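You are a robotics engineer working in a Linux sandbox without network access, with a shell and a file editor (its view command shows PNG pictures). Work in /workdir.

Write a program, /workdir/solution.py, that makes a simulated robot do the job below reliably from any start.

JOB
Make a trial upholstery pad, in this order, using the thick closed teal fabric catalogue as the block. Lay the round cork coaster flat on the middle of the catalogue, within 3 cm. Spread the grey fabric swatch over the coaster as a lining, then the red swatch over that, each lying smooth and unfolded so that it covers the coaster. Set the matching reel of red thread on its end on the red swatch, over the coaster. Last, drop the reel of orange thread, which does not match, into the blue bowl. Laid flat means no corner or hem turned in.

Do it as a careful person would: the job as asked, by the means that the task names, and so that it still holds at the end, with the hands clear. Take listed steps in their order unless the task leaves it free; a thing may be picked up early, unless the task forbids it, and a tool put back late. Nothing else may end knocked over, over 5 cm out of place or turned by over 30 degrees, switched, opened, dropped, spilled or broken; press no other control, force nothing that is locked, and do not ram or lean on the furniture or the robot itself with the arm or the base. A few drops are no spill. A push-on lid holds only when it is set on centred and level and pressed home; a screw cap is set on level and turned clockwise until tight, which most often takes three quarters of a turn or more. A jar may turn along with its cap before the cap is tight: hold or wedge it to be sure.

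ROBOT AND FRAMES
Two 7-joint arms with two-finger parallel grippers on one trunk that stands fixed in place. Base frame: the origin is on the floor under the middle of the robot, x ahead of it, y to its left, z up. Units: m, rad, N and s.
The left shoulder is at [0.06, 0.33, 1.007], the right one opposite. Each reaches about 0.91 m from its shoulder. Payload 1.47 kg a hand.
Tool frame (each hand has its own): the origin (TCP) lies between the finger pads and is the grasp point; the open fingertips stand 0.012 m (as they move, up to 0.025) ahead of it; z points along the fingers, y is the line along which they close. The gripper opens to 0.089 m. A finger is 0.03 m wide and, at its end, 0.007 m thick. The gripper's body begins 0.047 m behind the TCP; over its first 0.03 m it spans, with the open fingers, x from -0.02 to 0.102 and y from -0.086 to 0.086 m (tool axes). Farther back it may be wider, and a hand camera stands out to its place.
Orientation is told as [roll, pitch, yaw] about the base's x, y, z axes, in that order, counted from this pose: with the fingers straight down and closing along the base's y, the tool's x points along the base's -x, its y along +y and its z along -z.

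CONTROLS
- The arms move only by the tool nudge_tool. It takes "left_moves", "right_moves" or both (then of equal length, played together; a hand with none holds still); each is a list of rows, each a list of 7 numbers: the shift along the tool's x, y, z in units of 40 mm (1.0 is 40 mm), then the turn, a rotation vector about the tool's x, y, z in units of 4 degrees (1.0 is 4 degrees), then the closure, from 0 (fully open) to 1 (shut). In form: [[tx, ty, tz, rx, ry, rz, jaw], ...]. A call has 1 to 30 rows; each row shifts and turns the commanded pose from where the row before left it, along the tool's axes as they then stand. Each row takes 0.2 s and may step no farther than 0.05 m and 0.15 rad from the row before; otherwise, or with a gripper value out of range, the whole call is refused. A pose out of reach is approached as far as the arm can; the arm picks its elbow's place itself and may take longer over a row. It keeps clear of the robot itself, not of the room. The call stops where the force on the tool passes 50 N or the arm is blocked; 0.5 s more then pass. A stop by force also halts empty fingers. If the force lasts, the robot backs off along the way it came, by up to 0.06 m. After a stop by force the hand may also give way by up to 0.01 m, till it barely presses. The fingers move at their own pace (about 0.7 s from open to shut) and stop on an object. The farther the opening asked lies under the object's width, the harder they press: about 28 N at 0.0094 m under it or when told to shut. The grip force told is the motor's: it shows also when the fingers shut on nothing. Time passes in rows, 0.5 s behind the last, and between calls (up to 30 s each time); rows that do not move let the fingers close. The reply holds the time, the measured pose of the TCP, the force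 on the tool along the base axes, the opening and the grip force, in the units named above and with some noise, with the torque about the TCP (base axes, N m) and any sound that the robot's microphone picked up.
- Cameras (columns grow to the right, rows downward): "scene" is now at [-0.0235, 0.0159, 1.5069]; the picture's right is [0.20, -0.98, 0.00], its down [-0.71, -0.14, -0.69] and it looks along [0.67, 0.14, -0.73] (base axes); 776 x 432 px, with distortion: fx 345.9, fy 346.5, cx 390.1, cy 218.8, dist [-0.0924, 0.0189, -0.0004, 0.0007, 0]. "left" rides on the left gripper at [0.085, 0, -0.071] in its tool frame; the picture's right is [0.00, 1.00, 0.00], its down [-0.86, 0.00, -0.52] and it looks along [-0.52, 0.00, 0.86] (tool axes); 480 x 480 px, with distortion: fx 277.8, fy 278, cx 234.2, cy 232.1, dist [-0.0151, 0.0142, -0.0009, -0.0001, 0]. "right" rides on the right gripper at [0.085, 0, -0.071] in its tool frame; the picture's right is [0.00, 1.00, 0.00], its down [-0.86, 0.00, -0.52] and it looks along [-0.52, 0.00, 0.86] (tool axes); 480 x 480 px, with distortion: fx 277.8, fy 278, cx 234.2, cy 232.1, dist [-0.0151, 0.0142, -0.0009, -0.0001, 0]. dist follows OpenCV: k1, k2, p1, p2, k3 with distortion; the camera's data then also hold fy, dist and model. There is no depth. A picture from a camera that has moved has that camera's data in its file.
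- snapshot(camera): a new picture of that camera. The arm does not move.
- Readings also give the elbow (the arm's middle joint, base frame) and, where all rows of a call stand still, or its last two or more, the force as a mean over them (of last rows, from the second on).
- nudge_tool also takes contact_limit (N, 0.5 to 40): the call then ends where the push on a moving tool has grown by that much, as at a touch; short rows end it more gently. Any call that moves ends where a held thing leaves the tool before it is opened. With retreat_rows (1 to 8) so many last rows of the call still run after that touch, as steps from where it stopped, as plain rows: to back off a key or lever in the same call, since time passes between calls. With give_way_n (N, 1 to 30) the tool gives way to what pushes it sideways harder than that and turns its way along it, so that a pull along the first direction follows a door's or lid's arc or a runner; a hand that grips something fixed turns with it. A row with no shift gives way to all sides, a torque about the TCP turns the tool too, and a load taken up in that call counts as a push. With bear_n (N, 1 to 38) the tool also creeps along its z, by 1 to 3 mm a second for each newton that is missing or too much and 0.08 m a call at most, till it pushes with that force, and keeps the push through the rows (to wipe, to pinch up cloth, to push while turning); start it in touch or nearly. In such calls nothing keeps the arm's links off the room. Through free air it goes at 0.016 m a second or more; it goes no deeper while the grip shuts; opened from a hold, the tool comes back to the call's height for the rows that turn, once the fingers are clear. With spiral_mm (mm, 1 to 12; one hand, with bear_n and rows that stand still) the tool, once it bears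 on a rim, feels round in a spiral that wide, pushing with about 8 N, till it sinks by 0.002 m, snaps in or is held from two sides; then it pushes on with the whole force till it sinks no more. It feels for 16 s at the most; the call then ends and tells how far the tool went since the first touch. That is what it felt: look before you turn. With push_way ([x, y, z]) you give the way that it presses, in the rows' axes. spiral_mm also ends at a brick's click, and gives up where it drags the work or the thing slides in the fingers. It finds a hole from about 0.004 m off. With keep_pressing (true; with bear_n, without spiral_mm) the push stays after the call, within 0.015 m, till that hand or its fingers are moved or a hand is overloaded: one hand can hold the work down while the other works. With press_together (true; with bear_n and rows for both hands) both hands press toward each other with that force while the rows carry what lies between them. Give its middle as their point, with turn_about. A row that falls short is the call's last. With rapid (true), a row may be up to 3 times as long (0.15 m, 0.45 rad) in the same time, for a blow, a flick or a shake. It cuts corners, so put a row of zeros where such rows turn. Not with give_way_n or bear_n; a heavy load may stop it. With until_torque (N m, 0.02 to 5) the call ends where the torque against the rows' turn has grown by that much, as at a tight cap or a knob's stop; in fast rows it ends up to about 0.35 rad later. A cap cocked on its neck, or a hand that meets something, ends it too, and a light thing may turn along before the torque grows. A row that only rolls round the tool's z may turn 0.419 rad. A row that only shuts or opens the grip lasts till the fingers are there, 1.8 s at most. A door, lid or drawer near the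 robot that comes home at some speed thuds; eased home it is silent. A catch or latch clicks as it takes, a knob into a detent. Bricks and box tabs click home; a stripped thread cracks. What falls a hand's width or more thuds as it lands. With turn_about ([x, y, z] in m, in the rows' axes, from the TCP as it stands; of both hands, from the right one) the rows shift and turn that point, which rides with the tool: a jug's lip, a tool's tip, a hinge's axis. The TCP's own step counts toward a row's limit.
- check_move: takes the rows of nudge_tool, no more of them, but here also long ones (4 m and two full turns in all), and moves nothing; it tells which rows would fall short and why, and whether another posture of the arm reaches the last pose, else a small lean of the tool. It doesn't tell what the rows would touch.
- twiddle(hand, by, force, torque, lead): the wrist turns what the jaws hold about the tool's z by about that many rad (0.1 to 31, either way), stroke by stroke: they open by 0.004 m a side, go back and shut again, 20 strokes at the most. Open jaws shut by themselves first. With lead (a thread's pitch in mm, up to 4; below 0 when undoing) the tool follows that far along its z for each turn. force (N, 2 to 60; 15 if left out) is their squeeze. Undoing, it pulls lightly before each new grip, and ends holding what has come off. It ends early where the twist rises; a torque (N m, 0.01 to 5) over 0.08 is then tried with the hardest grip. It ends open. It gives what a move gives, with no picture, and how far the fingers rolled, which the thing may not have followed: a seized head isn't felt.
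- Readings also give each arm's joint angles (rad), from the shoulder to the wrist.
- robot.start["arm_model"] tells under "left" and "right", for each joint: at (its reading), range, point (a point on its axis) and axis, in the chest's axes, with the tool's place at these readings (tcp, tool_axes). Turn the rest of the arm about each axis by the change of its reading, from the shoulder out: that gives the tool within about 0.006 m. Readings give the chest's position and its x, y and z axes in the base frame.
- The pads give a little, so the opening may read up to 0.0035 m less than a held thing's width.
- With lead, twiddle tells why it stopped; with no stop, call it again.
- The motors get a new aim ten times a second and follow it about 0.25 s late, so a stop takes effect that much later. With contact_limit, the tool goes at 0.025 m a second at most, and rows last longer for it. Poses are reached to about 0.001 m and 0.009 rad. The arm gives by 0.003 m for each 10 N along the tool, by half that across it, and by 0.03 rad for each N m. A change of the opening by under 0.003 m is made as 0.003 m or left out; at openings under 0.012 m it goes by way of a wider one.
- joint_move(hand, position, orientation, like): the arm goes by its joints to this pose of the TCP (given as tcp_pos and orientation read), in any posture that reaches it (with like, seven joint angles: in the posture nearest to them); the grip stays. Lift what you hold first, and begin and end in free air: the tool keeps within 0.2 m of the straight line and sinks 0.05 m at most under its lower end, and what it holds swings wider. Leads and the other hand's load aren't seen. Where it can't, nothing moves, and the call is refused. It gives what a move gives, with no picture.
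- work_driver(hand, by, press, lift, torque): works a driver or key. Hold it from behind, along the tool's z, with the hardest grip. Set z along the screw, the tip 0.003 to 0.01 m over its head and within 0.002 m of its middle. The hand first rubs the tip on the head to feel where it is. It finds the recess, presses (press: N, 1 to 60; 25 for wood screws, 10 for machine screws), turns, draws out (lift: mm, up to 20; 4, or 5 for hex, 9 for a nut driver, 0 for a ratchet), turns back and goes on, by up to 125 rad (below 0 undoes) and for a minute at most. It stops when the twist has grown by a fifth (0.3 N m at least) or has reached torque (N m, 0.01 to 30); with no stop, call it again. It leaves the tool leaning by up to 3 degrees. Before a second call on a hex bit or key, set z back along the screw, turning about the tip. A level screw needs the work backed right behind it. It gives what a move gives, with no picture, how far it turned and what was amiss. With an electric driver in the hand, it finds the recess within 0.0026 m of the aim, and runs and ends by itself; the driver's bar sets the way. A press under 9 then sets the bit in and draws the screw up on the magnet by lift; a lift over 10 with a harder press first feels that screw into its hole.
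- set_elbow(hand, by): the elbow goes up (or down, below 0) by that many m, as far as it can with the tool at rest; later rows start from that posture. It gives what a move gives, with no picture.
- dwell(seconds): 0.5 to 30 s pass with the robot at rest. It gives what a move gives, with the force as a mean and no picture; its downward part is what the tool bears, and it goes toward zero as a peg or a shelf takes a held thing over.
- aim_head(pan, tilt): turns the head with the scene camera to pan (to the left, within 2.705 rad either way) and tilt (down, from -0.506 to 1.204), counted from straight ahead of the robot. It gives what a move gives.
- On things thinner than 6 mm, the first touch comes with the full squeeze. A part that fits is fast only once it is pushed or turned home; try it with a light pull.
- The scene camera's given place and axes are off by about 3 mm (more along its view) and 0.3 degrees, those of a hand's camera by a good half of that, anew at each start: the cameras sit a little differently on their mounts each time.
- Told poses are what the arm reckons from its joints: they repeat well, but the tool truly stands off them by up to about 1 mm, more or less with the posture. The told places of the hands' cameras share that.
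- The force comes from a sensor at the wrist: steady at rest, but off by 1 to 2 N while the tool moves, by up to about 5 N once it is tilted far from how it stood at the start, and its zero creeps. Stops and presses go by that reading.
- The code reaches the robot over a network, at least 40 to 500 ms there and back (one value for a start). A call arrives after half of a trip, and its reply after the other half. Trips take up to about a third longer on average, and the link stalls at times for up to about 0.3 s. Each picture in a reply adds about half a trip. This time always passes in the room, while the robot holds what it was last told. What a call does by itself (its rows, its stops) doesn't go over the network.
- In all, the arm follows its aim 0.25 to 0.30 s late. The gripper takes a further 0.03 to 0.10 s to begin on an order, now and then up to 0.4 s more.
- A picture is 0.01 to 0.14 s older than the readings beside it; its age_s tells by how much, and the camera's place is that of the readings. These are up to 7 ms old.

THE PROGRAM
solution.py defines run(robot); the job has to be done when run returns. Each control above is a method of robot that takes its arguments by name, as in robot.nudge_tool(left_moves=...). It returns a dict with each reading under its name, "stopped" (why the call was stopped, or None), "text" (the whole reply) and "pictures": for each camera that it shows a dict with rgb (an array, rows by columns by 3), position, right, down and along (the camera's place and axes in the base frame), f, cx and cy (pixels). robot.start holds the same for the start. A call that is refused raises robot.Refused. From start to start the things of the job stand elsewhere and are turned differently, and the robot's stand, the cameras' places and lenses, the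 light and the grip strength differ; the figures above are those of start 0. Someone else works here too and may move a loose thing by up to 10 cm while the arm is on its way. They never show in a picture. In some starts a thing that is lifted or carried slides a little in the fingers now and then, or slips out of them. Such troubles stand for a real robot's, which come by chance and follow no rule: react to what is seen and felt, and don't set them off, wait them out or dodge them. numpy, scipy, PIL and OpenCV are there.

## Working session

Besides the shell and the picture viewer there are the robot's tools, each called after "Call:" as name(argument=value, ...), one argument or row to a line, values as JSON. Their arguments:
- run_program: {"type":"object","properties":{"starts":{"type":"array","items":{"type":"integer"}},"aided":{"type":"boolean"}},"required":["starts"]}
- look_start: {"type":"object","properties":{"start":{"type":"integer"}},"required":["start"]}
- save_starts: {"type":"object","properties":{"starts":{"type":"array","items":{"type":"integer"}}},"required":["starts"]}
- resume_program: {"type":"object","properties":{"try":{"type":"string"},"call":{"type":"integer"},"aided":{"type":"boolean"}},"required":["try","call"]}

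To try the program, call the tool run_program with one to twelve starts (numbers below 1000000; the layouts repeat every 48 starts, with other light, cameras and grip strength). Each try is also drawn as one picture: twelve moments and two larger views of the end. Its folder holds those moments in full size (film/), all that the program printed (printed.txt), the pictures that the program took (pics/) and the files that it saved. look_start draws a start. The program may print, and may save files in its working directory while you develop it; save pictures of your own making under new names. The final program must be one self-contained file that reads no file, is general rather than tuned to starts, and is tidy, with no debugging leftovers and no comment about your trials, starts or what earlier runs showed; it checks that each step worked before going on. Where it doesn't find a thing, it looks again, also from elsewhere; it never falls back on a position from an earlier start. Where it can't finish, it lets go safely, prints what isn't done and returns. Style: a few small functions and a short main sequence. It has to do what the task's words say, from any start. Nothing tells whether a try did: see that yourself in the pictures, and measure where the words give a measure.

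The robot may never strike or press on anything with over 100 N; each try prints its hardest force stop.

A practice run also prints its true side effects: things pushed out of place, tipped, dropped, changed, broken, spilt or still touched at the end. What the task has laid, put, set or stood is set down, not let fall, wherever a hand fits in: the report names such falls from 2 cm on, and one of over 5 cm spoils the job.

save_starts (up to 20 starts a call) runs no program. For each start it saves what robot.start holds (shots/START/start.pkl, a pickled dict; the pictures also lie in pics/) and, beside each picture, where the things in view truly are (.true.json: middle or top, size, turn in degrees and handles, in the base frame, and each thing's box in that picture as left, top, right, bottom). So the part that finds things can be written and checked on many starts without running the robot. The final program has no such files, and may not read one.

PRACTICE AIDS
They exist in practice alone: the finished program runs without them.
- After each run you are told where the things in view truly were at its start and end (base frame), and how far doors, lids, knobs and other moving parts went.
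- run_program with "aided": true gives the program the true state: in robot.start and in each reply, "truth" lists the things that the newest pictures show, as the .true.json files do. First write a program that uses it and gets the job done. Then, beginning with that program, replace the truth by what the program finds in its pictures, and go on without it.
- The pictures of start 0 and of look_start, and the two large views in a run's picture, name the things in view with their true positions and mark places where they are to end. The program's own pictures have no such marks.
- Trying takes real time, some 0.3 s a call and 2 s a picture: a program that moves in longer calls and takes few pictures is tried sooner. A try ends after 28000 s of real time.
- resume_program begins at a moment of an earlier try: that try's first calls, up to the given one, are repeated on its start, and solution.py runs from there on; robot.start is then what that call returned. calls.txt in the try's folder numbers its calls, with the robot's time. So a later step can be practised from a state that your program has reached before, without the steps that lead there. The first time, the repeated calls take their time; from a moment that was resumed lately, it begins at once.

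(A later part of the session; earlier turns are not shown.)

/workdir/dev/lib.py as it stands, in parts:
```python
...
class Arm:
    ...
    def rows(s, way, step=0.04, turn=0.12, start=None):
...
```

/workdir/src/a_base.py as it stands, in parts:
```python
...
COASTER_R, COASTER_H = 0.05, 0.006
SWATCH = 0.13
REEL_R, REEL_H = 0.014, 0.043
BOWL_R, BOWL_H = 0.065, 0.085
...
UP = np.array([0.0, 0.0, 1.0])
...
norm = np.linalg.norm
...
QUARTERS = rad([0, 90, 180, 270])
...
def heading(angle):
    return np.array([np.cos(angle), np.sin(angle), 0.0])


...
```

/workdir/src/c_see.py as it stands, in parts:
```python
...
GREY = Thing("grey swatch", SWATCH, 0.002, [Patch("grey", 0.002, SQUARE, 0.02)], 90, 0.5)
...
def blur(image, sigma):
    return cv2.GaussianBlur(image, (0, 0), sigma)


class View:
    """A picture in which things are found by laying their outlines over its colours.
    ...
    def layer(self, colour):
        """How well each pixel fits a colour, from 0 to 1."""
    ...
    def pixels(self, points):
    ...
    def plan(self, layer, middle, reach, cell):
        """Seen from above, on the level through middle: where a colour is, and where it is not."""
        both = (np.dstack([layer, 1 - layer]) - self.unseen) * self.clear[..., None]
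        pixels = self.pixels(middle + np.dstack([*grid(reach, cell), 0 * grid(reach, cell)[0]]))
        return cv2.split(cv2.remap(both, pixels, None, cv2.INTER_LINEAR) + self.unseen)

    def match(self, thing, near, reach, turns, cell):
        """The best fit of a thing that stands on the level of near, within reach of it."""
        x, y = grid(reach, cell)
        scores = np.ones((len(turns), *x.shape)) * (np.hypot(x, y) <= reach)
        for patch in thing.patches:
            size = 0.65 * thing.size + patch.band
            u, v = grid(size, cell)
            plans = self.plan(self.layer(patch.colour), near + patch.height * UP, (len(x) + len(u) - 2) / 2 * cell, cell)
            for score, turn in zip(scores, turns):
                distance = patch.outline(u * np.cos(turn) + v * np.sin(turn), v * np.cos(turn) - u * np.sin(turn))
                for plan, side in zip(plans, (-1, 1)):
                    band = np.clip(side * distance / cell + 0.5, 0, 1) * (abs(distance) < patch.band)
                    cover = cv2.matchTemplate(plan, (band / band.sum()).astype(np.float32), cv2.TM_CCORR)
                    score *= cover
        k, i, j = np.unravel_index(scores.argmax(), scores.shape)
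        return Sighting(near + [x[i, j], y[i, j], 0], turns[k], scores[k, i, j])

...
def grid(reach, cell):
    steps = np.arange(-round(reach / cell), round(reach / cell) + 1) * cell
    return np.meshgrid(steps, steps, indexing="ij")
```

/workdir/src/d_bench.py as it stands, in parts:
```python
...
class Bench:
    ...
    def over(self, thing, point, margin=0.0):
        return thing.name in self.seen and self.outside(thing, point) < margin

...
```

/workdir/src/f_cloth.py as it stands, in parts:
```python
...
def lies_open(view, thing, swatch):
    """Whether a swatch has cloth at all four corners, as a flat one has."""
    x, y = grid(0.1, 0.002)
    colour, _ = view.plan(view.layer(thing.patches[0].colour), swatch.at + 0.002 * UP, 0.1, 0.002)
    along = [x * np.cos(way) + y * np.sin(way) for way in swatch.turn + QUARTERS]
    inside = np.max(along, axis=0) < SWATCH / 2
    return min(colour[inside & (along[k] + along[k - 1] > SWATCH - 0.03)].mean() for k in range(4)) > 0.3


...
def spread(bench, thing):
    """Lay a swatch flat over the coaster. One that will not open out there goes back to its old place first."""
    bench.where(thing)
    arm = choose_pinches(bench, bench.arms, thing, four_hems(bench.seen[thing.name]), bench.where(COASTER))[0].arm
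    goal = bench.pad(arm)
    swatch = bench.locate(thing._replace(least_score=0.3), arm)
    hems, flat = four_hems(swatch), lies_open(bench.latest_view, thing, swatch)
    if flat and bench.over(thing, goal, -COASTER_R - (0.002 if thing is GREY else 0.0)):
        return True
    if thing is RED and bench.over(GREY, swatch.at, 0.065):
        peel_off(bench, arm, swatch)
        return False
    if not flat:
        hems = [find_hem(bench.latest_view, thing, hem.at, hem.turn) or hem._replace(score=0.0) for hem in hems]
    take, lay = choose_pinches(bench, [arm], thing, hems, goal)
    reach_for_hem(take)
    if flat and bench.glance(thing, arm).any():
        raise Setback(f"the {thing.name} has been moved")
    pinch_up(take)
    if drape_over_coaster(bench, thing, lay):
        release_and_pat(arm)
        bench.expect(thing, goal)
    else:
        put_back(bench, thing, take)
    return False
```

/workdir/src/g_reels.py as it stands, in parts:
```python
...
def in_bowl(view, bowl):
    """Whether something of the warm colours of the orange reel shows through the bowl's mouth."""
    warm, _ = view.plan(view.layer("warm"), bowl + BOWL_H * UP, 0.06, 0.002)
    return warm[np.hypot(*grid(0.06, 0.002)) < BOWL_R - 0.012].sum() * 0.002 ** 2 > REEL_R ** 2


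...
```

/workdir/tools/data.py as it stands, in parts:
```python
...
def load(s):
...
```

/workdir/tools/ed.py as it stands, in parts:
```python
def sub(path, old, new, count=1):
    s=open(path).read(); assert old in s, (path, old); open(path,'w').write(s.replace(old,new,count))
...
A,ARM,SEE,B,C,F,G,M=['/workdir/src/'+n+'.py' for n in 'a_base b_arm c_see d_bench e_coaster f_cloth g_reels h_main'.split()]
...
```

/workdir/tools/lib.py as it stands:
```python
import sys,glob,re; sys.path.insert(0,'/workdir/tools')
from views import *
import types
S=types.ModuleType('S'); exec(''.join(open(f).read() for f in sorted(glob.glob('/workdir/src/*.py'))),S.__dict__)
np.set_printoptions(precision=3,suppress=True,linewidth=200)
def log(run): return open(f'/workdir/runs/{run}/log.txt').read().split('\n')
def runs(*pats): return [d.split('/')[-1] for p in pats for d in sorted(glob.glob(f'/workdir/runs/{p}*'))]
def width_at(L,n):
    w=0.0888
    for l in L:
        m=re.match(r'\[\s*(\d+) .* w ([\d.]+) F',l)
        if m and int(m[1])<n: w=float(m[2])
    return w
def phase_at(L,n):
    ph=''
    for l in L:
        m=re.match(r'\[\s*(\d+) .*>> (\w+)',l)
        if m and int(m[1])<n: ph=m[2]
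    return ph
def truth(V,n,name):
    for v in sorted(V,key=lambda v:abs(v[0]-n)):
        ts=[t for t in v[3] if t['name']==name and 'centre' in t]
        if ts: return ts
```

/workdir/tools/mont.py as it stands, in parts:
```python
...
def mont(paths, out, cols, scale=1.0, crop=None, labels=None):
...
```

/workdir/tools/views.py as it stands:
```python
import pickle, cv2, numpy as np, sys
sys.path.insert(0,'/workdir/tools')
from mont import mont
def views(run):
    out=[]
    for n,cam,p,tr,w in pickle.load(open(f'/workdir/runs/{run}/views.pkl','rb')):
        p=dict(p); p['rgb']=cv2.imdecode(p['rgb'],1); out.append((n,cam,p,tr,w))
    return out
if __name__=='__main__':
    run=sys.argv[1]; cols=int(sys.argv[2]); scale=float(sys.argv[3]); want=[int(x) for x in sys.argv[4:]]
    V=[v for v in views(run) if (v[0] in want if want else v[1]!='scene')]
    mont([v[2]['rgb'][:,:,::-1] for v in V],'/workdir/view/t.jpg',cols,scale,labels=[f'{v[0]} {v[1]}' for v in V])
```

```bash
cd /workdir && cat > /tmp/o3.py <<'P'
import sys; sys.path.insert(0,'/workdir/tools')
from lib import *
import pickle
C=pickle.load(open('/tmp/opencases.pkl','rb'))
ims=[];labs=[];rows=[]
for run,n,v,col,at,turn,o,res in C:
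    view=S.View(v[2],0.0888)
    cell=0.001
    x,y=S.grid(0.11,cell)
    c,_=view.plan(view.layer(col),at+0.002*S.UP,0.11,cell)
    m=cv2.morphologyEx(np.uint8(c>0.5),cv2.MORPH_CLOSE,np.ones((5,5)))
    m=cv2.morphologyEx(m,cv2.MORPH_OPEN,np.ones((3,3)))
    cs,_=cv2.findContours(m,cv2.RETR_EXTERNAL,cv2.CHAIN_APPROX_NONE)
    b=max(cs,key=cv2.contourArea); P=(b[:,0,::-1]-110)*cell
    ext=[(P@S.heading(w+np.pi/4)[:2]).max() for w in turn+S.QUARTERS]
    idx=[(P@S.heading(w+np.pi/4)[:2]).argmax() for w in turn+S.QUARTERS]
    Q=P[idx]; sides=S.norm(Q-np.roll(Q,1,0),axis=1)
    area=cv2.contourArea(b)*cell**2/0.13**2
    rows.append((run,n,col,o,res,round(area,2),np.round(np.array(ext)*1000),np.round(sides*1000)))
    if o<0.99 or min(ext)<0.084 or area<0.93:
        print(*rows[-1])
        px=view.pixels(at+0.002*S.UP+np.dstack([x,y,0*x])); im=cv2.remap(v[2]['rgb'],px,None,1)[:,:,::-1].copy()
        cv2.drawContours(im,[b],0,(0,255,0),1); ims.append(im); labs.append(f'{run[1:3]}_{run[9:]} {n} {o}')
mont(ims,'/workdir/view/t.jpg',7,1.1,labels=labs)
G=[r for r in rows if r[3]>=0.99]
for col in('red','grey'):
    g=[r for r in G if r[2]==col]; print(col,len(g),np.percentile([r[5] for r in g],[0,10,50,90,100]),np.percentile([min(r[6]) for r in g],[0,10,50,90,100]),np.percentile([min(r[7]) for r in g],[0,10,50,90,100]))
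P
python3 /tmp/o3.py
```

```text
020_start7 103 red 1.0 True 0.91 [87. 82. 87. 87.] [126. 120. 121. 118.]
023_start1 104 red 1.0 True 0.93 [86. 86. 87. 89.] [125. 122. 123. 121.]
023_start31 153 red 0.98 True 0.94 [88. 88. 90. 85.] [123. 126. 125. 122.]
025_start11 93 grey 0.94 False 0.88 [ 81. 117.  78.  88.] [112. 174. 139. 107.]
025_start11 132 red 1.0 True 0.92 [87. 86. 85. 90.] [124. 123. 125. 120.]
025_start12 88 grey 0.65 False 0.62 [76. 39. 89. 86.] [100. 142.  69. 109.]
025_start12 126 red 1.0 True 0.92 [87. 88. 86. 88.] [124. 125. 126. 119.]
025_start16 126 red 0.95 False 0.94 [87. 85. 88. 90.] [128. 108. 136. 124.]
025_start16 151 red 1.0 True 0.96 [92. 84. 87. 87.] [127. 121. 120. 128.]
025_start22 64 grey 1.0 True 0.93 [86. 89. 88. 87.] [124. 121. 126. 124.]
025_start22 111 red 0.96 False 0.8 [89. 76. 74. 84.] [116. 111. 126. 106.]
026_start22 9 red 0.96 False 0.81 [89. 77. 75. 84.] [115. 114. 125. 108.]
026_start22 29 red 1.0 True 0.92 [85. 88. 87. 89.] [124. 120. 126. 122.]
026_start22 53 red 1.0 True 0.92 [85. 87. 86. 88.] [125. 118. 125. 122.]
028_start29 192 grey 0.95 False 0.62 [131.  31.  15. 108.] [136.  97. 124.  55.]
028_start29 211 grey 0.95 False 0.93 [ 88. 113.  80.  78.] [110. 137. 152. 115.]
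028_start29 238 grey 0.95 False 0.81 [69. 79. 86. 88.] [116. 108. 108. 126.]
028_start29 298 red 0.89 False 0.7 [76. 67. 66. 91.] [114.  92. 112. 108.]
028_start29 344 red 0.95 True 0.89 [83. 84. 86. 89.] [126. 109. 125. 124.]
028_start30 135 grey 0.95 False 0.89 [ 80.  89. 108.  91.] [136. 111. 141. 133.]
028_start30 185 red 0.94 False 0.79 [88. 74. 72. 88.] [124. 104. 129.  98.]
028_start30 199 red 0.93 False 0.76 [81. 75. 68. 87.] [116.  99. 127.  99.]
028_start30 225 red 0.91 False 0.9 [74. 88. 84. 90.] [131. 100. 125. 120.]
028_start30 250 red 0.98 True 0.93 [83. 88. 84. 86.] [124. 121. 123. 116.]
028_start32 160 grey 0.98 True 1.32 [ 89. 128. 111.  90.] [129. 168. 134. 161.]
028_start32 190 grey 0.81 False 1.03 [109. 119.  87.  86.] [106. 166. 152. 148.]
028_start34 146 grey 0.98 True 1.14 [ 88.  83. 112.  87.] [123. 126. 111. 179.]
028_start34 165 red 1.0 True 0.92 [85. 87. 86. 89.] [123. 121. 127. 121.]
028_start34 179 red 0.95 True 0.95 [88. 86. 87. 86.] [119. 132. 123. 119.]
028_start34 195 grey 1.0 True 1.17 [ 88.  84. 111.  87.] [124. 124. 113. 180.]
028_start34 199 red 0.98 False 0.89 [82. 86. 81. 90.] [119. 119. 126. 115.]
028_start34 222 red 0.98 False 0.9 [81. 86. 85. 89.] [119. 119. 125. 119.]
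028_start34 242 red 0.98 False 0.88 [81. 84. 84. 90.] [117. 118. 125. 120.]
028_start34 265 red 0.97 False 0.88 [79. 83. 85. 88.] [116. 116. 123. 118.]
028_start34 285 red 0.98 False 0.88 [81. 85. 85. 89.] [115. 121. 126. 120.]
028_start34 308 red 0.97 False 0.88 [79. 84. 86. 87.] [115. 119. 123. 120.]
028_start34 324 grey 1.0 True 1.19 [ 88.  83. 110.  86.] [125. 124. 107. 186.]
028_start34 328 red 0.99 False 0.89 [80. 85. 85. 90.] [114. 122. 126. 119.]
028_start34 353 red 0.98 False 0.88 [80. 83. 85. 88.] [114. 120. 122. 120.]
028_start34 369 grey 1.0 True 1.21 [ 88.  83. 110.  86.] [125. 125. 106. 188.]
028_start34 397 red 0.98 False 0.89 [82. 86. 85. 89.] [116. 122. 126. 120.]
028_start34 420 red 0.96 False 0.88 [79. 83. 86. 88.] [115. 119. 123. 119.]
028_start34 440 red 0.91 False 0.86 [76. 76. 83. 88.] [128.  85. 123. 123.]
028_start34 463 red 0.89 False 0.83 [73. 77. 88. 82.] [ 91. 121. 124. 121.]
028_start34 483 red 0.89 False 0.83 [76. 79. 86. 75.] [ 90. 119. 122. 118.]
red 53 [0.89 0.92 0.96 0.99 1.01] [80.  84.2 87.  89.  90. ] [114.  118.2 124.  127.  129. ]
grey 64 [0.93  0.96  1.125 1.264 1.51 ] [83.  85.3 88.  89.  92. ] [ 54. 108. 124. 127. 128.]
```

View /workdir/view/t.jpg

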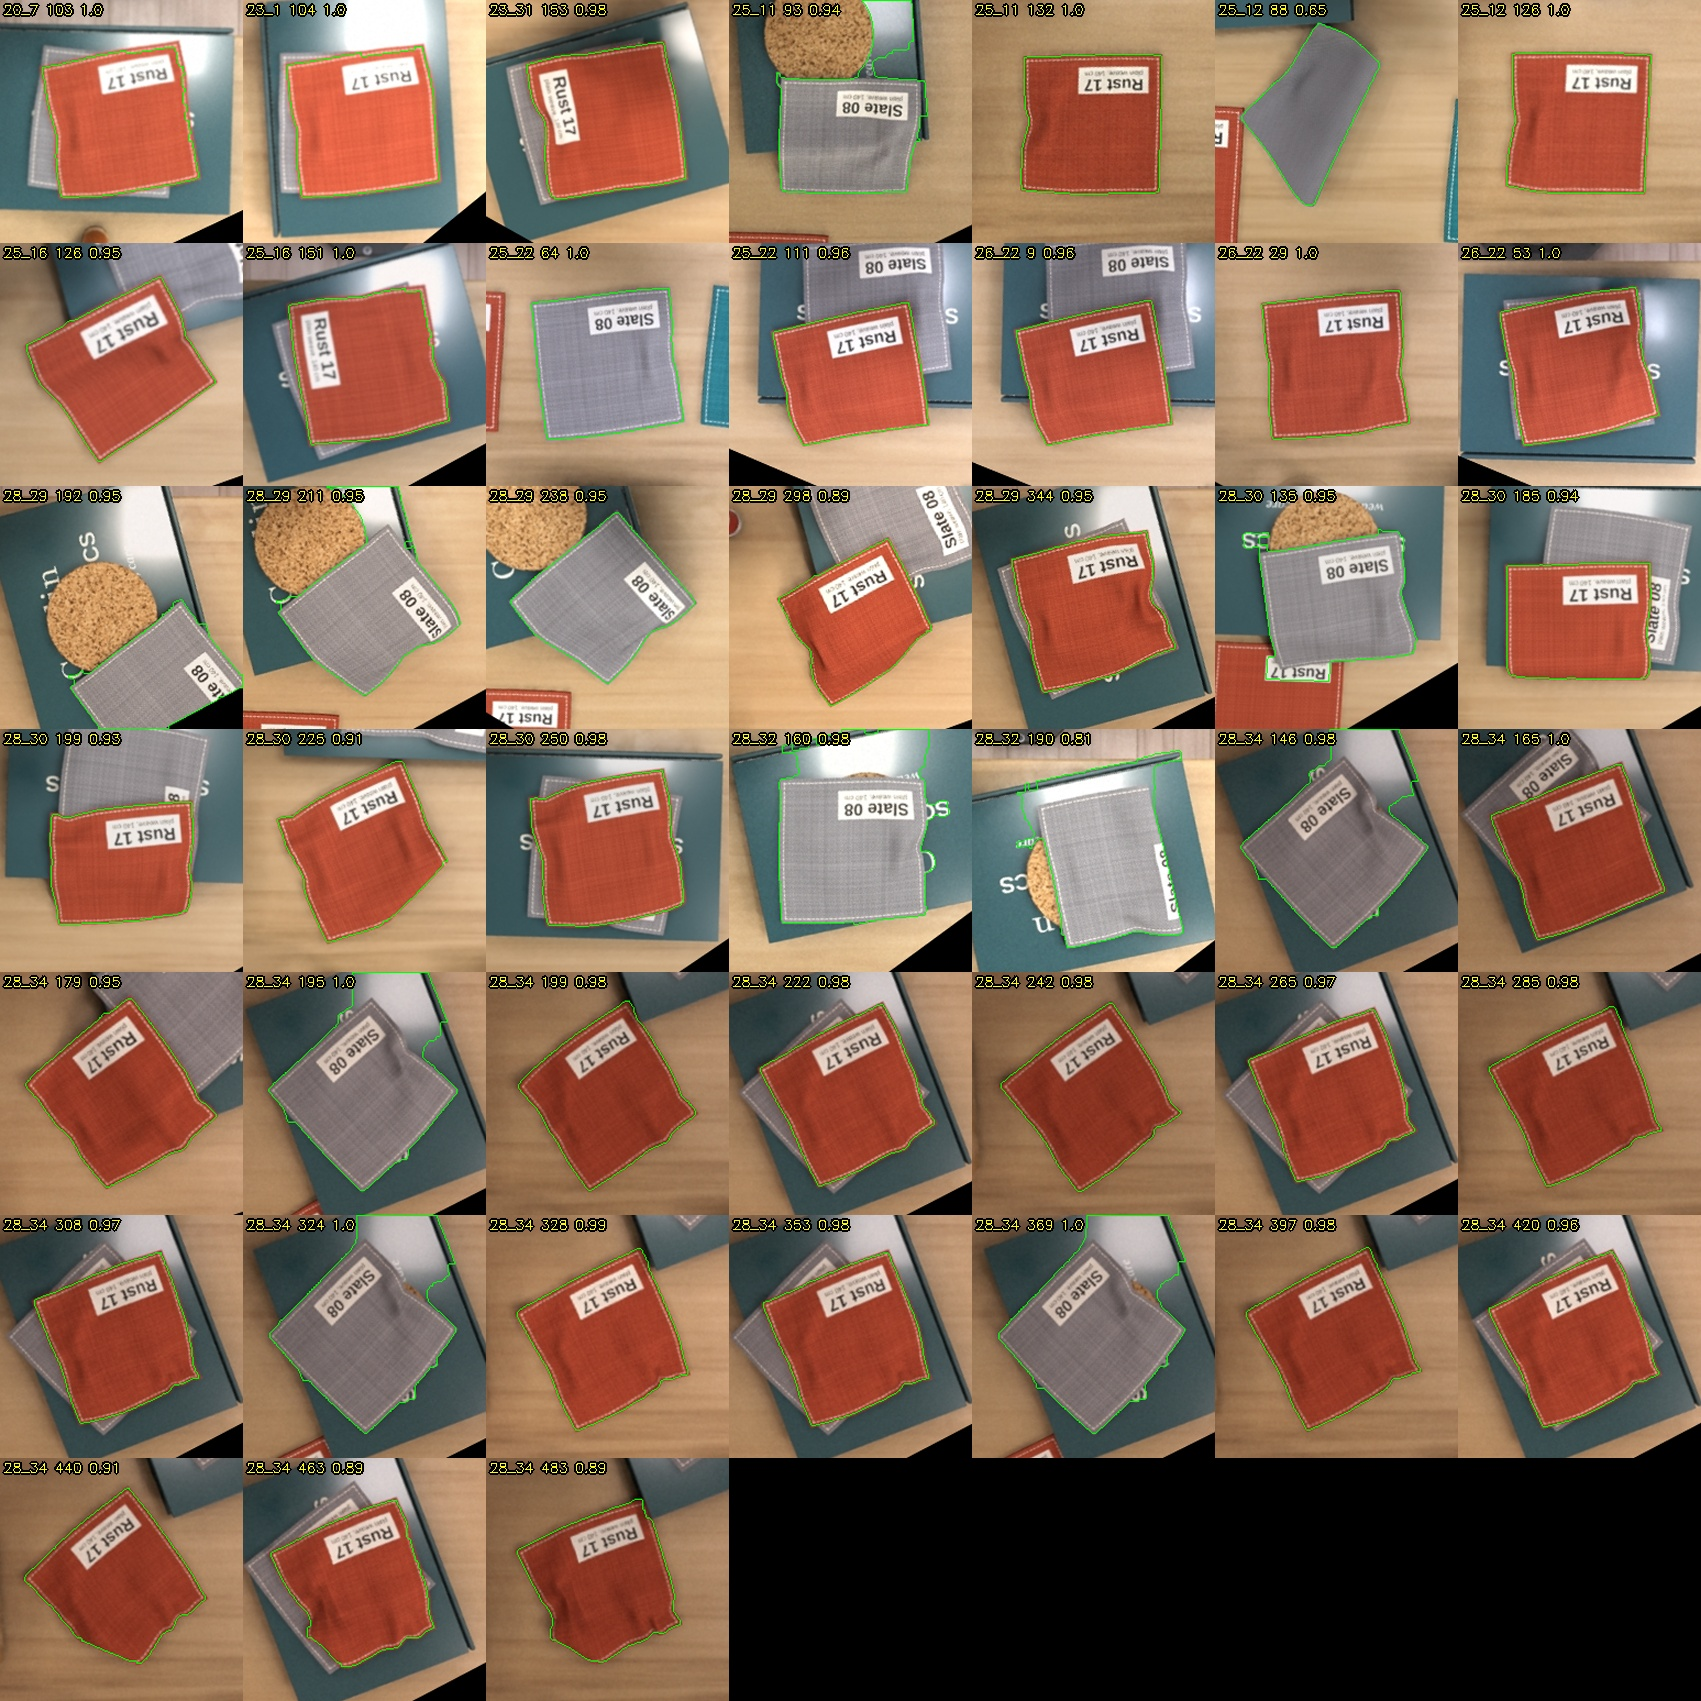

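```bash
cd /workdir && cat > /tmp/o4.py <<'P'
import sys; sys.path.insert(0,'/workdir/tools')
from lib import *
import pickle
C=pickle.load(open('/tmp/opencases.pkl','rb'))
rows=[]
for run,n,v,col,at,turn,o,res in C:
    view=S.View(v[2],0.0888)
    cell=0.001
    x,y=S.grid(0.1,cell)
    c,_=view.plan(view.layer(col),at+0.002*S.UP,0.1,cell)
    along=np.array([x*np.cos(w)+y*np.sin(w) for w in turn+S.QUARTERS])
    m=(S.blur(c,1.5)>0.35)&(along.max(0)<0.065)
    tips=[];ar=[]
    for k in range(4):
        d=(along[k]+along[k-1])[m]/np.sqrt(2)
        tip=np.sort(d)[-4]; tips.append(tip*1000); ar.append((d>tip-0.008).sum())
    rows.append((run,n,col,o,res,np.round(tips),np.array(ar)))
    if o<0.99 or min(tips)<83 or max(ar)>150: print(*rows[-1])
G=[r for r in rows if r[3]>=0.99]
for col in('red','grey'):
    g=[r for r in G if r[2]==col]; print(col,len(g),np.percentile([min(r[5]) for r in g],[0,10,50,90,100]),np.percentile([max(r[6]) for r in g],[0,10,50,90,100]))
P
python3 /tmp/o4.py
```

```text
020_start7 103 red 1.0 True [86. 86. 83. 86.] [132 118 111 104]
023_start1 104 red 1.0 True [88. 86. 82. 84.] [108 114 139 139]
023_start31 153 red 0.98 True [84. 87. 87. 89.] [159 125 116 116]
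023_start8 78 grey 1.0 True [89. 86. 86. 89.] [118 113 156  98]
025_start11 93 grey 0.94 False [88. 80. 76. 74.] [128 121  51  76]
025_start12 88 grey 0.65 False [86. 71. 39. 85.] [112  67 125 133]
025_start16 126 red 0.95 False [90. 86. 81. 87.] [100 108 100  90]
025_start22 111 red 0.96 False [83. 88. 76. 73.] [142 106 116 104]
026_start22 9 red 0.96 False [83. 88. 77. 75.] [139 100 112 109]
027_start24 104 red 1.0 True [88. 86. 83. 86.] [113 119 160 112]
028_start29 192 grey 0.95 False [90. 90. 90. 76.] [91 91 91 71]
028_start29 211 grey 0.95 False [78. 88. 90. 86.] [149 132  99  21]
028_start29 238 grey 0.95 False [88. 69. 79. 87.] [114 119 124 101]
028_start29 298 red 0.89 False [90. 76. 67. 65.] [ 99 120 112 112]
028_start29 344 red 0.95 True [88. 82. 83. 85.] [116 100 114 115]
028_start30 135 grey 0.95 False [87. 79. 88. 90.] [109 111 124  83]
028_start30 185 red 0.94 False [88. 88. 73. 69.] [133 119 108 118]
028_start30 199 red 0.93 False [87. 80. 74. 68.] [118 174 104 102]
028_start30 225 red 0.91 False [90. 72. 88. 83.] [103 183 115 107]
028_start30 250 red 0.98 True [85. 82. 87. 83.] [120 168 111 108]
028_start32 160 grey 0.98 True [90. 88. 90. 89.] [103  99 104 112]
028_start32 190 grey 0.81 False [88. 90. 90. 85.] [84 97 97 81]
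028_start34 146 grey 0.98 True [87. 89. 83. 90.] [120 113 117  97]
028_start34 179 red 0.95 True [86. 84. 87. 87.] [126  85 112 123]
028_start34 199 red 0.98 False [89. 83. 86. 81.] [109 106 109 130]
028_start34 222 red 0.98 False [88. 81. 85. 85.] [121 102 111 110]
028_start34 242 red 0.98 False [90. 80. 84. 84.] [103  89 113 116]
028_start34 265 red 0.97 False [87. 78. 82. 85.] [121 100 107 119]
028_start34 285 red 0.98 False [89. 80. 85. 85.] [106  88 104 117]
028_start34 308 red 0.97 False [86. 78. 82. 85.] [123  88 116 115]
028_start34 328 red 0.99 False [90. 80. 85. 85.] [104  95 109 114]
028_start34 353 red 0.98 False [87. 80. 81. 85.] [117 100 129 110]
028_start34 369 grey 1.0 True [87. 88. 83. 90.] [101 133 117 100]
028_start34 397 red 0.98 False [89. 81. 86. 85.] [109  95 106 117]
028_start34 420 red 0.96 False [87. 78. 81. 86.] [125 101 139 108]
028_start34 440 red 0.91 False [88. 75. 75. 83.] [102 169 110  95]
028_start34 463 red 0.89 False [81. 69. 75. 88.] [178 130 158 114]
028_start34 483 red 0.89 False [75. 75. 79. 86.] [275 100  93 111]
red 53 [80. 84. 86. 89. 90.] [ 99.  106.4 117.  135.2 160. ]
grey 64 [83. 85. 87. 88. 90.] [ 96.  110.3 120.  127.7 156. ]
```

```bash
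cd /workdir && cat > /tmp/o5.py <<'P'
import sys; sys.path.insert(0,'/workdir/tools')
from lib import *
import pickle
C=pickle.load(open('/tmp/opencases.pkl','rb'))
rows=[];ims=[]
for run,n,v,col,at,turn,o,res in C:
    view=S.View(v[2],0.0888)
    cell=0.001
    x,y=S.grid(0.1,cell)
    c,_=view.plan(view.layer(col),at+0.002*S.UP,0.1,cell)
    along=np.array([x*np.cos(w)+y*np.sin(w) for w in turn+S.QUARTERS])
    ins=along.max(0)<0.065
    m=cv2.morphologyEx(np.uint8(c>0.5),cv2.MORPH_CLOSE,np.ones((4,4)))
    m=cv2.morphologyEx(m,cv2.MORPH_OPEN,np.ones((7,7)))>0
    m&=ins
    tips=[((along[k]+along[k-1])[m]/np.sqrt(2)).max()*1000 for k in range(4)]
    core=np.hypot(x,y)<0.052
    cork,_=view.plan(view.layer('cork'),at+0.002*S.UP,0.1,cell)
    rows.append((run,n,col,o,res,np.round(tips),round(m[ins].mean(),2),round(float(cork[ins].mean()),3)))
    if o<0.99 or min(tips)<83: print(*rows[-1])
    if (run,n) in [('028_start32',190),('028_start32',160),('028_start29',211),('025_start11',93)]: ims.append(cv2.cvtColor(np.uint8(c*200+ins*55),cv2.COLOR_GRAY2BGR))
G=[r for r in rows if r[3]>=0.99]
for col in('red','grey'):
    g=[r for r in G if r[2]==col]; print(col,len(g),np.percentile([min(r[5]) for r in g],[0,10,50,90,100]),np.percentile([r[6] for r in g],[0,10,50,90,100]))
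mont(ims,'/workdir/view/t.jpg',4,1.5)
P
python3 /tmp/o5.py
```

```text
020_start3 104 red 1.0 True [83. 87. 87. 86.] 0.84 0.0
020_start7 103 red 1.0 True [88. 87. 73. 86.] 0.79 0.0
023_start31 153 red 0.98 True [85. 89. 87. 88.] 0.84 0.0
025_start11 93 grey 0.94 False [88. 82. 78. 73.] 0.78 0.111
025_start12 88 grey 0.65 False [83. 73. 39. 85.] 0.6 0.004
025_start16 126 red 0.95 False [90. 86. 81. 87.] 0.77 0.018
025_start22 111 red 0.96 False [84. 89. 76. 72.] 0.7 0.009
025_start22 136 red 1.0 True [89. 89. 88. 83.] 0.84 0.0
026_start22 9 red 0.96 False [84. 89. 77. 74.] 0.72 0.01
027_start16 94 red 1.0 True [90. 90. 66. 87.] 0.82 0.0
028_start29 192 grey 0.95 False [91. 91. 91. 57.] 0.45 0.397
028_start29 211 grey 0.95 False [78. 89. 91. 74.] 0.83 0.098
028_start29 238 grey 0.95 False [85. 68. 79. 85.] 0.81 0.01
028_start29 298 red 0.89 False [90. 76. 65. 63.] 0.59 0.048
028_start29 344 red 0.95 True [89. 84. 83. 85.] 0.8 0.0
028_start30 135 grey 0.95 False [88. 81. 89. 89.] 0.87 0.028
028_start30 185 red 0.94 False [88. 89. 74. 70.] 0.68 0.003
028_start30 199 red 0.93 False [87. 82. 73. 67.] 0.65 0.013
028_start30 225 red 0.91 False [90. 73. 87. 82.] 0.79 0.042
028_start30 250 red 0.98 True [86. 85. 87. 83.] 0.83 0.0
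028_start32 160 grey 0.98 True [90. 89. 91. 89.] 0.99 0.0
028_start32 190 grey 0.81 False [75. 92. 92. 82.] 0.84 0.074
028_start34 146 grey 0.98 True [84. 88. 82. 91.] 0.95 0.0
028_start34 179 red 0.95 True [85. 84. 85. 85.] 0.82 0.011
028_start34 199 red 0.98 False [89. 83. 85. 78.] 0.79 0.054
028_start34 222 red 0.98 False [89. 82. 85. 83.] 0.8 0.0
028_start34 238 grey 1.0 True [84. 88. 83. 91.] 0.97 0.001
028_start34 242 red 0.98 False [90. 79. 82. 82.] 0.78 0.066
028_start34 265 red 0.97 False [88. 78. 82. 84.] 0.78 0.0
028_start34 285 red 0.98 False [89. 80. 83. 83.] 0.79 0.064
028_start34 308 red 0.97 False [87. 79. 83. 84.] 0.78 0.0
028_start34 328 red 0.99 False [89. 80. 84. 83.] 0.79 0.061
028_start34 353 red 0.98 False [88. 80. 82. 83.] 0.78 0.0
028_start34 369 grey 1.0 True [84. 87. 82. 91.] 0.96 0.006
028_start34 397 red 0.98 False [89. 81. 84. 83.] 0.79 0.061
028_start34 420 red 0.96 False [88. 79. 80. 84.] 0.77 0.0
028_start34 440 red 0.91 False [86. 75. 75. 80.] 0.76 0.052
028_start34 463 red 0.89 False [82. 70. 76. 86.] 0.71 0.0
028_start34 483 red 0.89 False [75. 75. 79. 84.] 0.73 0.067
red 53 [66.  83.2 86.  88.  90. ] [0.79 0.82 0.85 0.88 0.89]
grey 64 [82.  84.3 87.  88.  90. ] [0.94 0.96 0.97 0.99 1.  ]
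```

View /workdir/view/t.jpg

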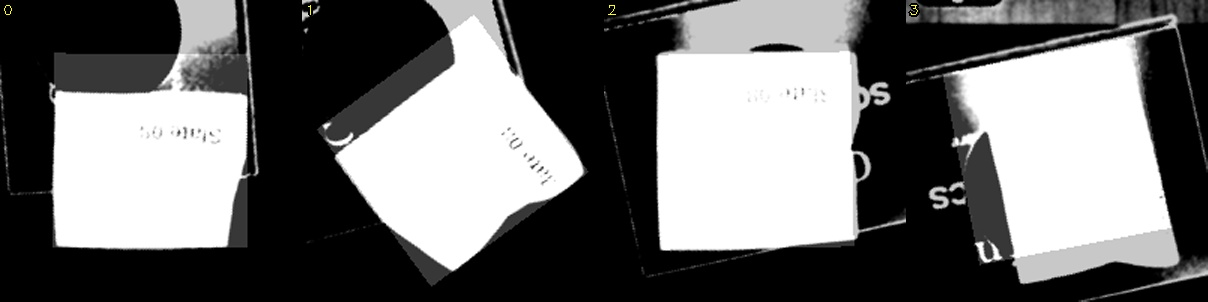

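```bash
cd /workdir && cat > /tmp/o6.py <<'P'
import sys; sys.path.insert(0,'/workdir/tools')
from lib import *
import pickle
C=pickle.load(open('/tmp/opencases.pkl','rb'))
rows=[];ims=[]
for run,n,v,col,at,turn,o,res in C:
    view=S.View(v[2],0.0888)
    cell=0.001
    x,y=S.grid(0.1,cell)
    c,_=view.plan(view.layer(col),at+0.002*S.UP,0.1,cell)
    along=np.array([x*np.cos(w)+y*np.sin(w) for w in turn+S.QUARTERS])
    ins=along.max(0)<0.065
    out=[]
    for sg,th in (2,0.45),(3,0.4),(3,0.5):
        m=(S.blur(c*ins,sg)>th)
        out.append(round(min(((along[k]+along[k-1])[m]/np.sqrt(2)).max()*1000 for k in range(4)),1))
    rows.append((run,n,col,o,res,out))
rows.sort(key=lambda r:r[5][1])
for r in rows[:46]: print(*r)
P
python3 /tmp/o6.py
```

```text
025_start12 88 grey 0.65 False [np.float64(39.0), np.float64(39.0), np.float64(38.0)]
028_start29 298 red 0.89 False [np.float64(65.3), np.float64(65.1), np.float64(64.2)]
028_start30 199 red 0.93 False [np.float64(67.6), np.float64(66.9), np.float64(65.5)]
028_start29 238 grey 0.95 False [np.float64(68.0), np.float64(68.0), np.float64(67.9)]
028_start30 185 red 0.94 False [np.float64(68.7), np.float64(68.7), np.float64(67.3)]
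028_start34 463 red 0.89 False [np.float64(69.1), np.float64(69.1), np.float64(68.1)]
028_start29 192 grey 0.95 False [np.float64(75.6), np.float64(69.2), np.float64(54.4)]
025_start11 93 grey 0.94 False [np.float64(70.0), np.float64(70.0), np.float64(69.3)]
028_start30 225 red 0.91 False [np.float64(71.3), np.float64(71.5), np.float64(70.6)]
025_start22 111 red 0.96 False [np.float64(72.9), np.float64(72.1), np.float64(70.9)]
028_start34 440 red 0.91 False [np.float64(73.0), np.float64(73.0), np.float64(72.0)]
026_start22 9 red 0.96 False [np.float64(73.7), np.float64(73.7), np.float64(72.3)]
028_start34 483 red 0.89 False [np.float64(74.8), np.float64(73.8), np.float64(72.5)]
028_start34 308 red 0.97 False [np.float64(76.7), np.float64(76.3), np.float64(74.4)]
028_start34 420 red 0.96 False [np.float64(76.3), np.float64(76.3), np.float64(75.4)]
028_start34 265 red 0.97 False [np.float64(77.3), np.float64(76.7), np.float64(75.0)]
028_start29 211 grey 0.95 False [np.float64(78.3), np.float64(76.8), np.float64(74.6)]
028_start34 353 red 0.98 False [np.float64(79.2), np.float64(78.3), np.float64(76.6)]
028_start34 328 red 0.99 False [np.float64(79.3), np.float64(78.4), np.float64(76.8)]
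028_start34 285 red 0.98 False [np.float64(79.6), np.float64(78.7), np.float64(77.4)]
028_start34 242 red 0.98 False [np.float64(79.7), np.float64(78.8), np.float64(76.8)]
028_start30 135 grey 0.95 False [np.float64(79.4), np.float64(79.3), np.float64(78.0)]
028_start34 222 red 0.98 False [np.float64(80.0), np.float64(79.4), np.float64(77.8)]
025_start16 126 red 0.95 False [np.float64(79.8), np.float64(79.5), np.float64(77.8)]
028_start34 397 red 0.98 False [np.float64(80.8), np.float64(79.8), np.float64(78.3)]
028_start34 199 red 0.98 False [np.float64(81.0), np.float64(80.8), np.float64(79.3)]
028_start29 344 red 0.95 True [np.float64(81.5), np.float64(81.5), np.float64(80.2)]
028_start34 179 red 0.95 True [np.float64(82.3), np.float64(81.7), np.float64(80.6)]
023_start1 104 red 1.0 True [np.float64(81.8), np.float64(82.0), np.float64(81.2)]
028_start30 250 red 0.98 True [np.float64(81.8), np.float64(82.2), np.float64(80.9)]
020_start7 103 red 1.0 True [np.float64(82.4), np.float64(82.6), np.float64(81.8)]
023_start6 108 red 1.0 True [np.float64(82.2), np.float64(82.9), np.float64(81.5)]
028_start34 146 grey 0.98 True [np.float64(82.9), np.float64(82.9), np.float64(81.9)]
025_start11 158 red 1.0 True [np.float64(83.0), np.float64(83.0), np.float64(81.6)]
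028_start34 324 grey 1.0 True [np.float64(83.0), np.float64(83.0), np.float64(82.0)]
028_start34 369 grey 1.0 True [np.float64(83.0), np.float64(83.0), np.float64(82.0)]
026_start22 29 red 1.0 True [np.float64(83.9), np.float64(83.3), np.float64(82.4)]
020_start14 102 red 1.0 True [np.float64(83.3), np.float64(83.5), np.float64(82.3)]
020_start3 104 red 1.0 True [np.float64(83.6), np.float64(83.5), np.float64(81.7)]
025_start22 136 red 1.0 True [np.float64(83.5), np.float64(83.5), np.float64(82.1)]
027_start24 104 red 1.0 True [np.float64(82.8), np.float64(83.5), np.float64(82.1)]
025_start16 151 red 1.0 True [np.float64(83.6), np.float64(83.6), np.float64(82.8)]
028_start29 318 red 1.0 True [np.float64(84.1), np.float64(83.7), np.float64(82.4)]
023_start31 153 red 0.98 True [np.float64(83.4), np.float64(83.8), np.float64(83.0)]
025_start12 148 red 1.0 True [np.float64(83.4), np.float64(84.0), np.float64(82.6)]
026_start22 53 red 1.0 True [np.float64(84.6), np.float64(84.0), np.float64(82.6)]
```

```bash
cd /workdir && cat tools/ed.py && python3 - <<'P'
import sys; sys.path.insert(0,'tools')
from ed import *
sub(F,'''    """Whether a swatch has cloth at all four corners, as a flat one has."""
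    x, y = grid(0.1, 0.002)
    colour, _ = view.plan(view.layer(thing.patches[0].colour), swatch.at + 0.002 * UP, 0.1, 0.002)
    along = [x * np.cos(way) + y * np.sin(way) for way in swatch.turn + QUARTERS]
    inside = np.max(along, axis=0) < SWATCH / 2
    return min(colour[inside & (along[k] + along[k - 1] > SWATCH - 0.03)].mean() for k in range(4)) > 0.3
''','''    """Whether a swatch reaches into all four corners of its square, as a flat one does."""
    x, y = grid(0.1, 0.001)
    colour, _ = view.plan(view.layer(thing.patches[0].colour), swatch.at + 0.002 * UP, 0.1, 0.001)
    along = [x * np.cos(way) + y * np.sin(way) for way in swatch.turn + QUARTERS]
    cloth = blur(colour * (np.max(along, axis=0) < SWATCH / 2), 2) > 0.45
    return all(cloth[along[k] + along[k - 1] > SWATCH - 0.02].any() for k in range(4))
''')
sub(F,'''    if flat and bench.over(thing, goal, -COASTER_R - (0.002 if thing is GREY else 0.0)):
        return True
''','''    centred = bench.over(thing, goal, -COASTER_R - (0.002 if thing is GREY else 0.0))
    if flat and centred and bench.latest_view.share("cork", goal, COASTER_R) < 0.02:
        return True
''')
sub(SEE,'''    def match(self, thing''','''    def share(self, colour, middle, radius):
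        """How much of a level disc shows a colour."""
        plan, _ = self.plan(self.layer(colour), middle, radius, 0.001)
        return plan[np.hypot(*grid(radius, 0.001)) < radius].mean()

    def match(self, thing''')
sub(G,'''    warm, _ = view.plan(view.layer("warm"), bowl + BOWL_H * UP, 0.06, 0.002)
    return warm[np.hypot(*grid(0.06, 0.002)) < BOWL_R - 0.012].sum() * 0.002 ** 2 > REEL_R ** 2
''','''    return view.share("warm", bowl + BOWL_H * UP, BOWL_R - 0.012) > 0.022
''')
P
cat tools/plancheck.py; python3 tools/plancheck.py | cut -c1-170
```

```text
def sub(path, old, new, count=1):
    s=open(path).read(); assert old in s, (path, old); open(path,'w').write(s.replace(old,new,count))
def between(path, a, b=None):
    s=open(path).read(); i=s.index(a); return s[i:s.index(b,i) if b else None]
A,ARM,SEE,B,C,F,G,M=['/workdir/src/'+n+'.py' for n in 'a_base b_arm c_see d_bench e_coaster f_cloth g_reels h_main'.split()]
H='/workdir/dev/harness.py'
import sys,time; sys.argv=['x','none']; exec(open('tools/evalsee.py').read())
import glob; exec(''.join(open(f).read() for f in sorted(glob.glob('src/*.py'))))
class R:
    start={'head pan, tilt':[0.2,0.8],'left_tcp_pos':[0.4,0.2,1.1],'right_tcp_pos':[0.4,-0.2,1.1],'left_orientation':[0,0,0],'right_orientation':[0,0,0],'left_width':0.0888,'right_width':0.0888,'left_joint angles':[0]*7,'right_joint angles':[0]*7}
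def az(axes): return round(np.degrees(bearing(axes[:,2]-axes[:,0]*axes[2,2]))), round(np.degrees(np.arcsin(axes[2,0])))
did=[]
push_coaster=lambda *a: did.append('push'); drag_coaster=lambda *a: did.append('DRAG')
for s in range(48):
    T=tr(s); b=Bench(R); a=bearing(T['n']); b.ahead=a; t0=time.time()
    for k in ('catalogue','coaster','grey swatch','red swatch','bowl'): b.seen[k]=Sighting(T[k],T['yaw'] if k=='catalogue' else a,1)
    b.seen['red reel']=Sighting(T['reels'][0],0,1); b.seen['orange reel']=Sighting(T['reels'][1],0,1)
    b.first_seen=dict(b.seen)
    edge=Sighting(T['table corner'],a,1); end=slide_towards_edge(b,b.left,T['coaster'],edge)
    line=f"{s} {did[-1]}"
    b.expect(COASTER,T['catalogue']); goal=b.where(COASTER)+0.006*UP
    for k in ('grey swatch','red swatch'):
        t,l=choose_pinches(b,b.arms,RED,four_hems(b.seen[k]),goal)
        line+=f" |{t.arm.side[0]}{t.side:+d} {t.arm.slack(*pinch_pose(t,-0.01,0.15)):.2f} {l.arm.slack(*pinch_pose(l,*DRAPE[0])):.2f}"
    for k,(reel,g) in enumerate(((RED_REEL,goal),(ORANGE_REEL,T['bowl']+0.085*UP))):
        arm,t=choose_reel_grip(b,reel,g); l,m=best_axes(b,arm,reel,g,np.arcsin(t[2,0]))
        line+=f" |{arm.side[0]} {az(t)}{az(l)[0]} {b.merit(arm,[(T['reels'][k]+0.036*UP,t)],0.048,[reel]):.2f} {m:.2f}"
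    print(line, f'{time.time()-t0:.1f}')
0 push |l+1 0.05 0.16 |r+1 0.06 0.16 |r (3, 40)39 -0.00 -0.00 |r (-3, 40)1 -0.00 -0.02 0.4
1 push |l+1 0.10 0.21 |r-1 0.09 0.17 |r (-2, 40)39 -0.00 -0.00 |r (24, 40)0 -0.00 -0.02 0.5
2 push |l+1 0.02 0.11 |r-1 -0.02 0.08 |l (-48, 40)-27 0.00 -0.00 |r (19, 40)-16 -0.00 -0.02 0.5
3 push |l+1 0.07 0.19 |r-1 0.03 0.20 |l (-59, 40)-30 0.00 -0.00 |r (-3, 40)-13 -0.00 -0.02 0.5
4 push |l+1 0.08 0.21 |r-1 0.11 0.11 |l (-51, 40)-23 0.00 -0.00 |r (-49, 40)-22 -0.00 -0.02 0.5
5 push |l+1 -0.01 0.18 |r-1 0.02 0.22 |r (10, 40)26 0.00 -0.00 |r (-3, 40)-20 0.00 -0.02 0.3
6 push |l+1 0.05 0.14 |r-1 0.05 0.09 |r (7, 40)49 0.00 -0.00 |r (23, 40)-16 0.00 -0.02 0.3
7 push |l+1 0.01 0.09 |r-1 0.00 0.21 |r (-34, 40)25 -0.00 -0.00 |r (4, 40)-17 -0.00 -0.02 0.3
8 push |l+1 0.01 0.20 |r-1 0.00 0.09 |r (12, 40)39 0.00 -0.00 |r (21, 40)3 0.00 -0.02 0.3
9 push |l+1 0.10 0.22 |r-1 0.09 0.18 |r (-6, 40)40 -0.00 -0.00 |l (-45, 40)-59 0.00 -0.02 0.3
10 push |l+1 0.01 0.17 |r-1 0.00 0.10 |r (10, 40)35 0.00 -0.00 |r (2, 40)-15 -0.00 -0.02 0.3
11 push |l+1 -0.01 0.10 |r-1 0.02 0.19 |r (-42, 40)28 -0.00 -0.00 |r (-95, 40)-10 -0.01 -0.02 0.3
12 push |l+1 -0.01 0.10 |r-1 0.02 0.17 |r (5, 40)28 -0.00 -0.00 |r (4, 40)-27 -0.00 -0.02 0.3
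13 push |l+1 0.12 0.18 |l+1 0.05 0.18 |r (8, 40)46 -0.00 -0.00 |r (30, 40)-22 0.00 -0.02 0.3
14 push |l+1 0.12 0.14 |r-1 0.07 0.23 |r (28, 40)42 0.00 -0.00 |r (39, 40)-24 -0.00 -0.02 0.3
15 push |l+1 0.22 0.17 |l+1 0.19 0.17 |l (61, 40)16 -0.01 -0.00 |l (-9, 40)-17 0.00 -0.02 0.3
16 push |l+1 0.03 0.23 |r-1 0.07 0.19 |l (-48, 40)-41 0.00 -0.00 |r (5, 40)-15 0.00 -0.02 0.3
17 push |l-1 0.08 0.16 |l+1 0.01 0.17 |l (-41, 40)-6 0.00 -0.00 |l (-37, 40)-48 0.00 -0.02 0.3
18 push |l+1 0.03 0.17 |r-1 0.07 0.23 |r (-89, 40)25 -0.01 -0.00 |r (-50, 40)-3 -0.01 -0.02 0.3
19 push |l+1 -0.01 0.09 |r-1 0.02 0.22 |r (-10, 40)15 0.00 -0.00 |r (-30, 40)-29 -0.00 -0.02 0.3
20 push |l+1 0.05 0.23 |r-1 0.05 0.10 |r (8, 40)42 0.00 -0.00 |r (7, 40)-26 0.00 -0.02 0.3
21 push |l+1 0.05 0.22 |r-1 0.05 0.19 |l (-53, 40)-36 0.00 -0.00 |r (-49, 40)0 -0.01 -0.02 0.3
22 push |l+1 0.12 0.16 |l-1 0.06 0.10 |r (0, 40)47 -0.00 -0.00 |r (30, 40)-20 0.00 -0.02 0.3
23 push |l+1 0.05 0.21 |r+1 0.06 0.17 |r (-10, 40)37 -0.00 -0.00 |r (2, 40)-4 -0.00 -0.02 0.3
24 push |r-1 0.04 0.21 |r-1 0.11 0.21 |r (-4, 40)30 0.00 -0.00 |r (-53, 40)-29 -0.00 -0.02 0.3
25 push |l+1 0.12 0.22 |r-1 0.07 0.16 |l (-58, 40)-32 0.00 -0.00 |l (-41, 40)-61 0.00 -0.02 0.4
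26 push |l+1 0.05 0.23 |r-1 0.05 0.11 |l (-38, 40)-28 0.00 -0.00 |r (13, 40)-18 0.00 -0.02 0.3
27 push |l+1 0.05 0.19 |r-1 0.05 0.21 |l (-54, 40)-32 0.00 -0.00 |r (-30, 40)-16 -0.00 -0.02 0.3
28 push |l+1 0.03 0.17 |r+1 0.07 0.11 |l (-61, 40)-20 0.00 -0.00 |l (-52, 40)-46 0.00 -0.02 0.4
29 push |l+1 0.03 0.20 |r-1 0.07 0.22 |r (10, 40)27 0.00 -0.00 |r (3, 40)-33 -0.00 -0.02 0.5
30 push |l+1 0.12 0.16 |l+1 0.05 0.16 |r (12, 40)34 0.00 -0.00 |r (38, 40)-12 0.00 -0.02 0.5
31 DRAG |l+1 0.05 0.23 |r-1 0.05 0.15 |l (-55, 40)-29 0.00 -0.00 |r (34, 40)-17 -0.01 -0.02 0.5
32 push |l+1 0.05 0.18 |r-1 0.05 0.15 |l (-46, 40)-29 -0.00 -0.00 |r (12, 40)-20 0.00 -0.02 0.4
33 push |l+1 0.05 0.19 |r-1 0.05 0.20 |l (-77, 40)-31 -0.00 -0.00 |r (18, 40)-25 0.00 -0.02 0.3
34 push |l+1 0.03 0.19 |r-1 0.07 0.22 |r (-3, 40)28 -0.00 -0.00 |r (-7, 40)-26 0.00 -0.02 0.3
35 push |l+1 0.05 0.09 |r-1 0.05 0.15 |l (-52, 40)-34 0.00 -0.00 |r (-77, 40)-14 -0.01 -0.02 0.3
36 push |l+1 0.12 0.18 |r-1 0.07 0.13 |l (-35, 40)-24 0.00 -0.00 |l (-42, 40)-54 0.00 -0.02 0.3
37 push |l+1 0.05 0.23 |r-1 0.05 0.21 |r (6, 40)38 0.00 -0.00 |r (24, 40)-15 0.00 -0.02 0.3
38 push |l+1 0.05 0.08 |r-1 0.05 0.16 |l (-61, 40)-38 -0.00 -0.00 |r (5, 40)-24 -0.00 -0.02 0.3
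39 push |l+1 0.05 0.18 |r+1 0.06 0.23 |l (-52, 40)-30 0.00 -0.00 |r (-1, 40)-10 -0.00 -0.02 0.3
40 push |l+1 0.02 0.17 |r-1 -0.02 0.14 |r (0, 40)36 0.00 -0.00 |r (16, 40)-20 0.00 -0.02 0.3
41 push |r-1 0.04 0.22 |r-1 0.11 0.22 |r (10, 40)30 -0.00 -0.00 |r (7, 40)-16 0.00 -0.02 0.3
42 push |l+1 0.01 0.10 |r-1 0.00 0.16 |l (-47, 40)-35 0.00 -0.00 |r (3, 40)-16 0.00 -0.02 0.3
43 push |l+1 0.10 0.22 |r-1 0.09 0.20 |l (-51, 40)-38 0.00 -0.00 |r (30, 40)-16 -0.00 -0.02 0.3
44 push |l+1 0.02 0.23 |r-1 -0.02 0.16 |l (-40, 40)-24 0.00 -0.00 |r (7, 40)-20 0.00 -0.02 0.3
45 push |l+1 0.08 0.21 |r-1 0.11 0.16 |r (11, 40)30 0.00 -0.00 |r (-43, 40)-37 -0.00 -0.02 0.3
46 push |l+1 0.03 0.21 |r-1 0.07 0.23 |l (-55, 40)-36 0.00 -0.00 |r (5, 40)-21 -0.00 -0.02 0.5
47 push |l+1 0.10 0.22 |r-1 0.09 0.12 |l (-53, 40)-26 0.00 -0.00 |r (-89, 40)0 -0.01 -0.02 0.5
```

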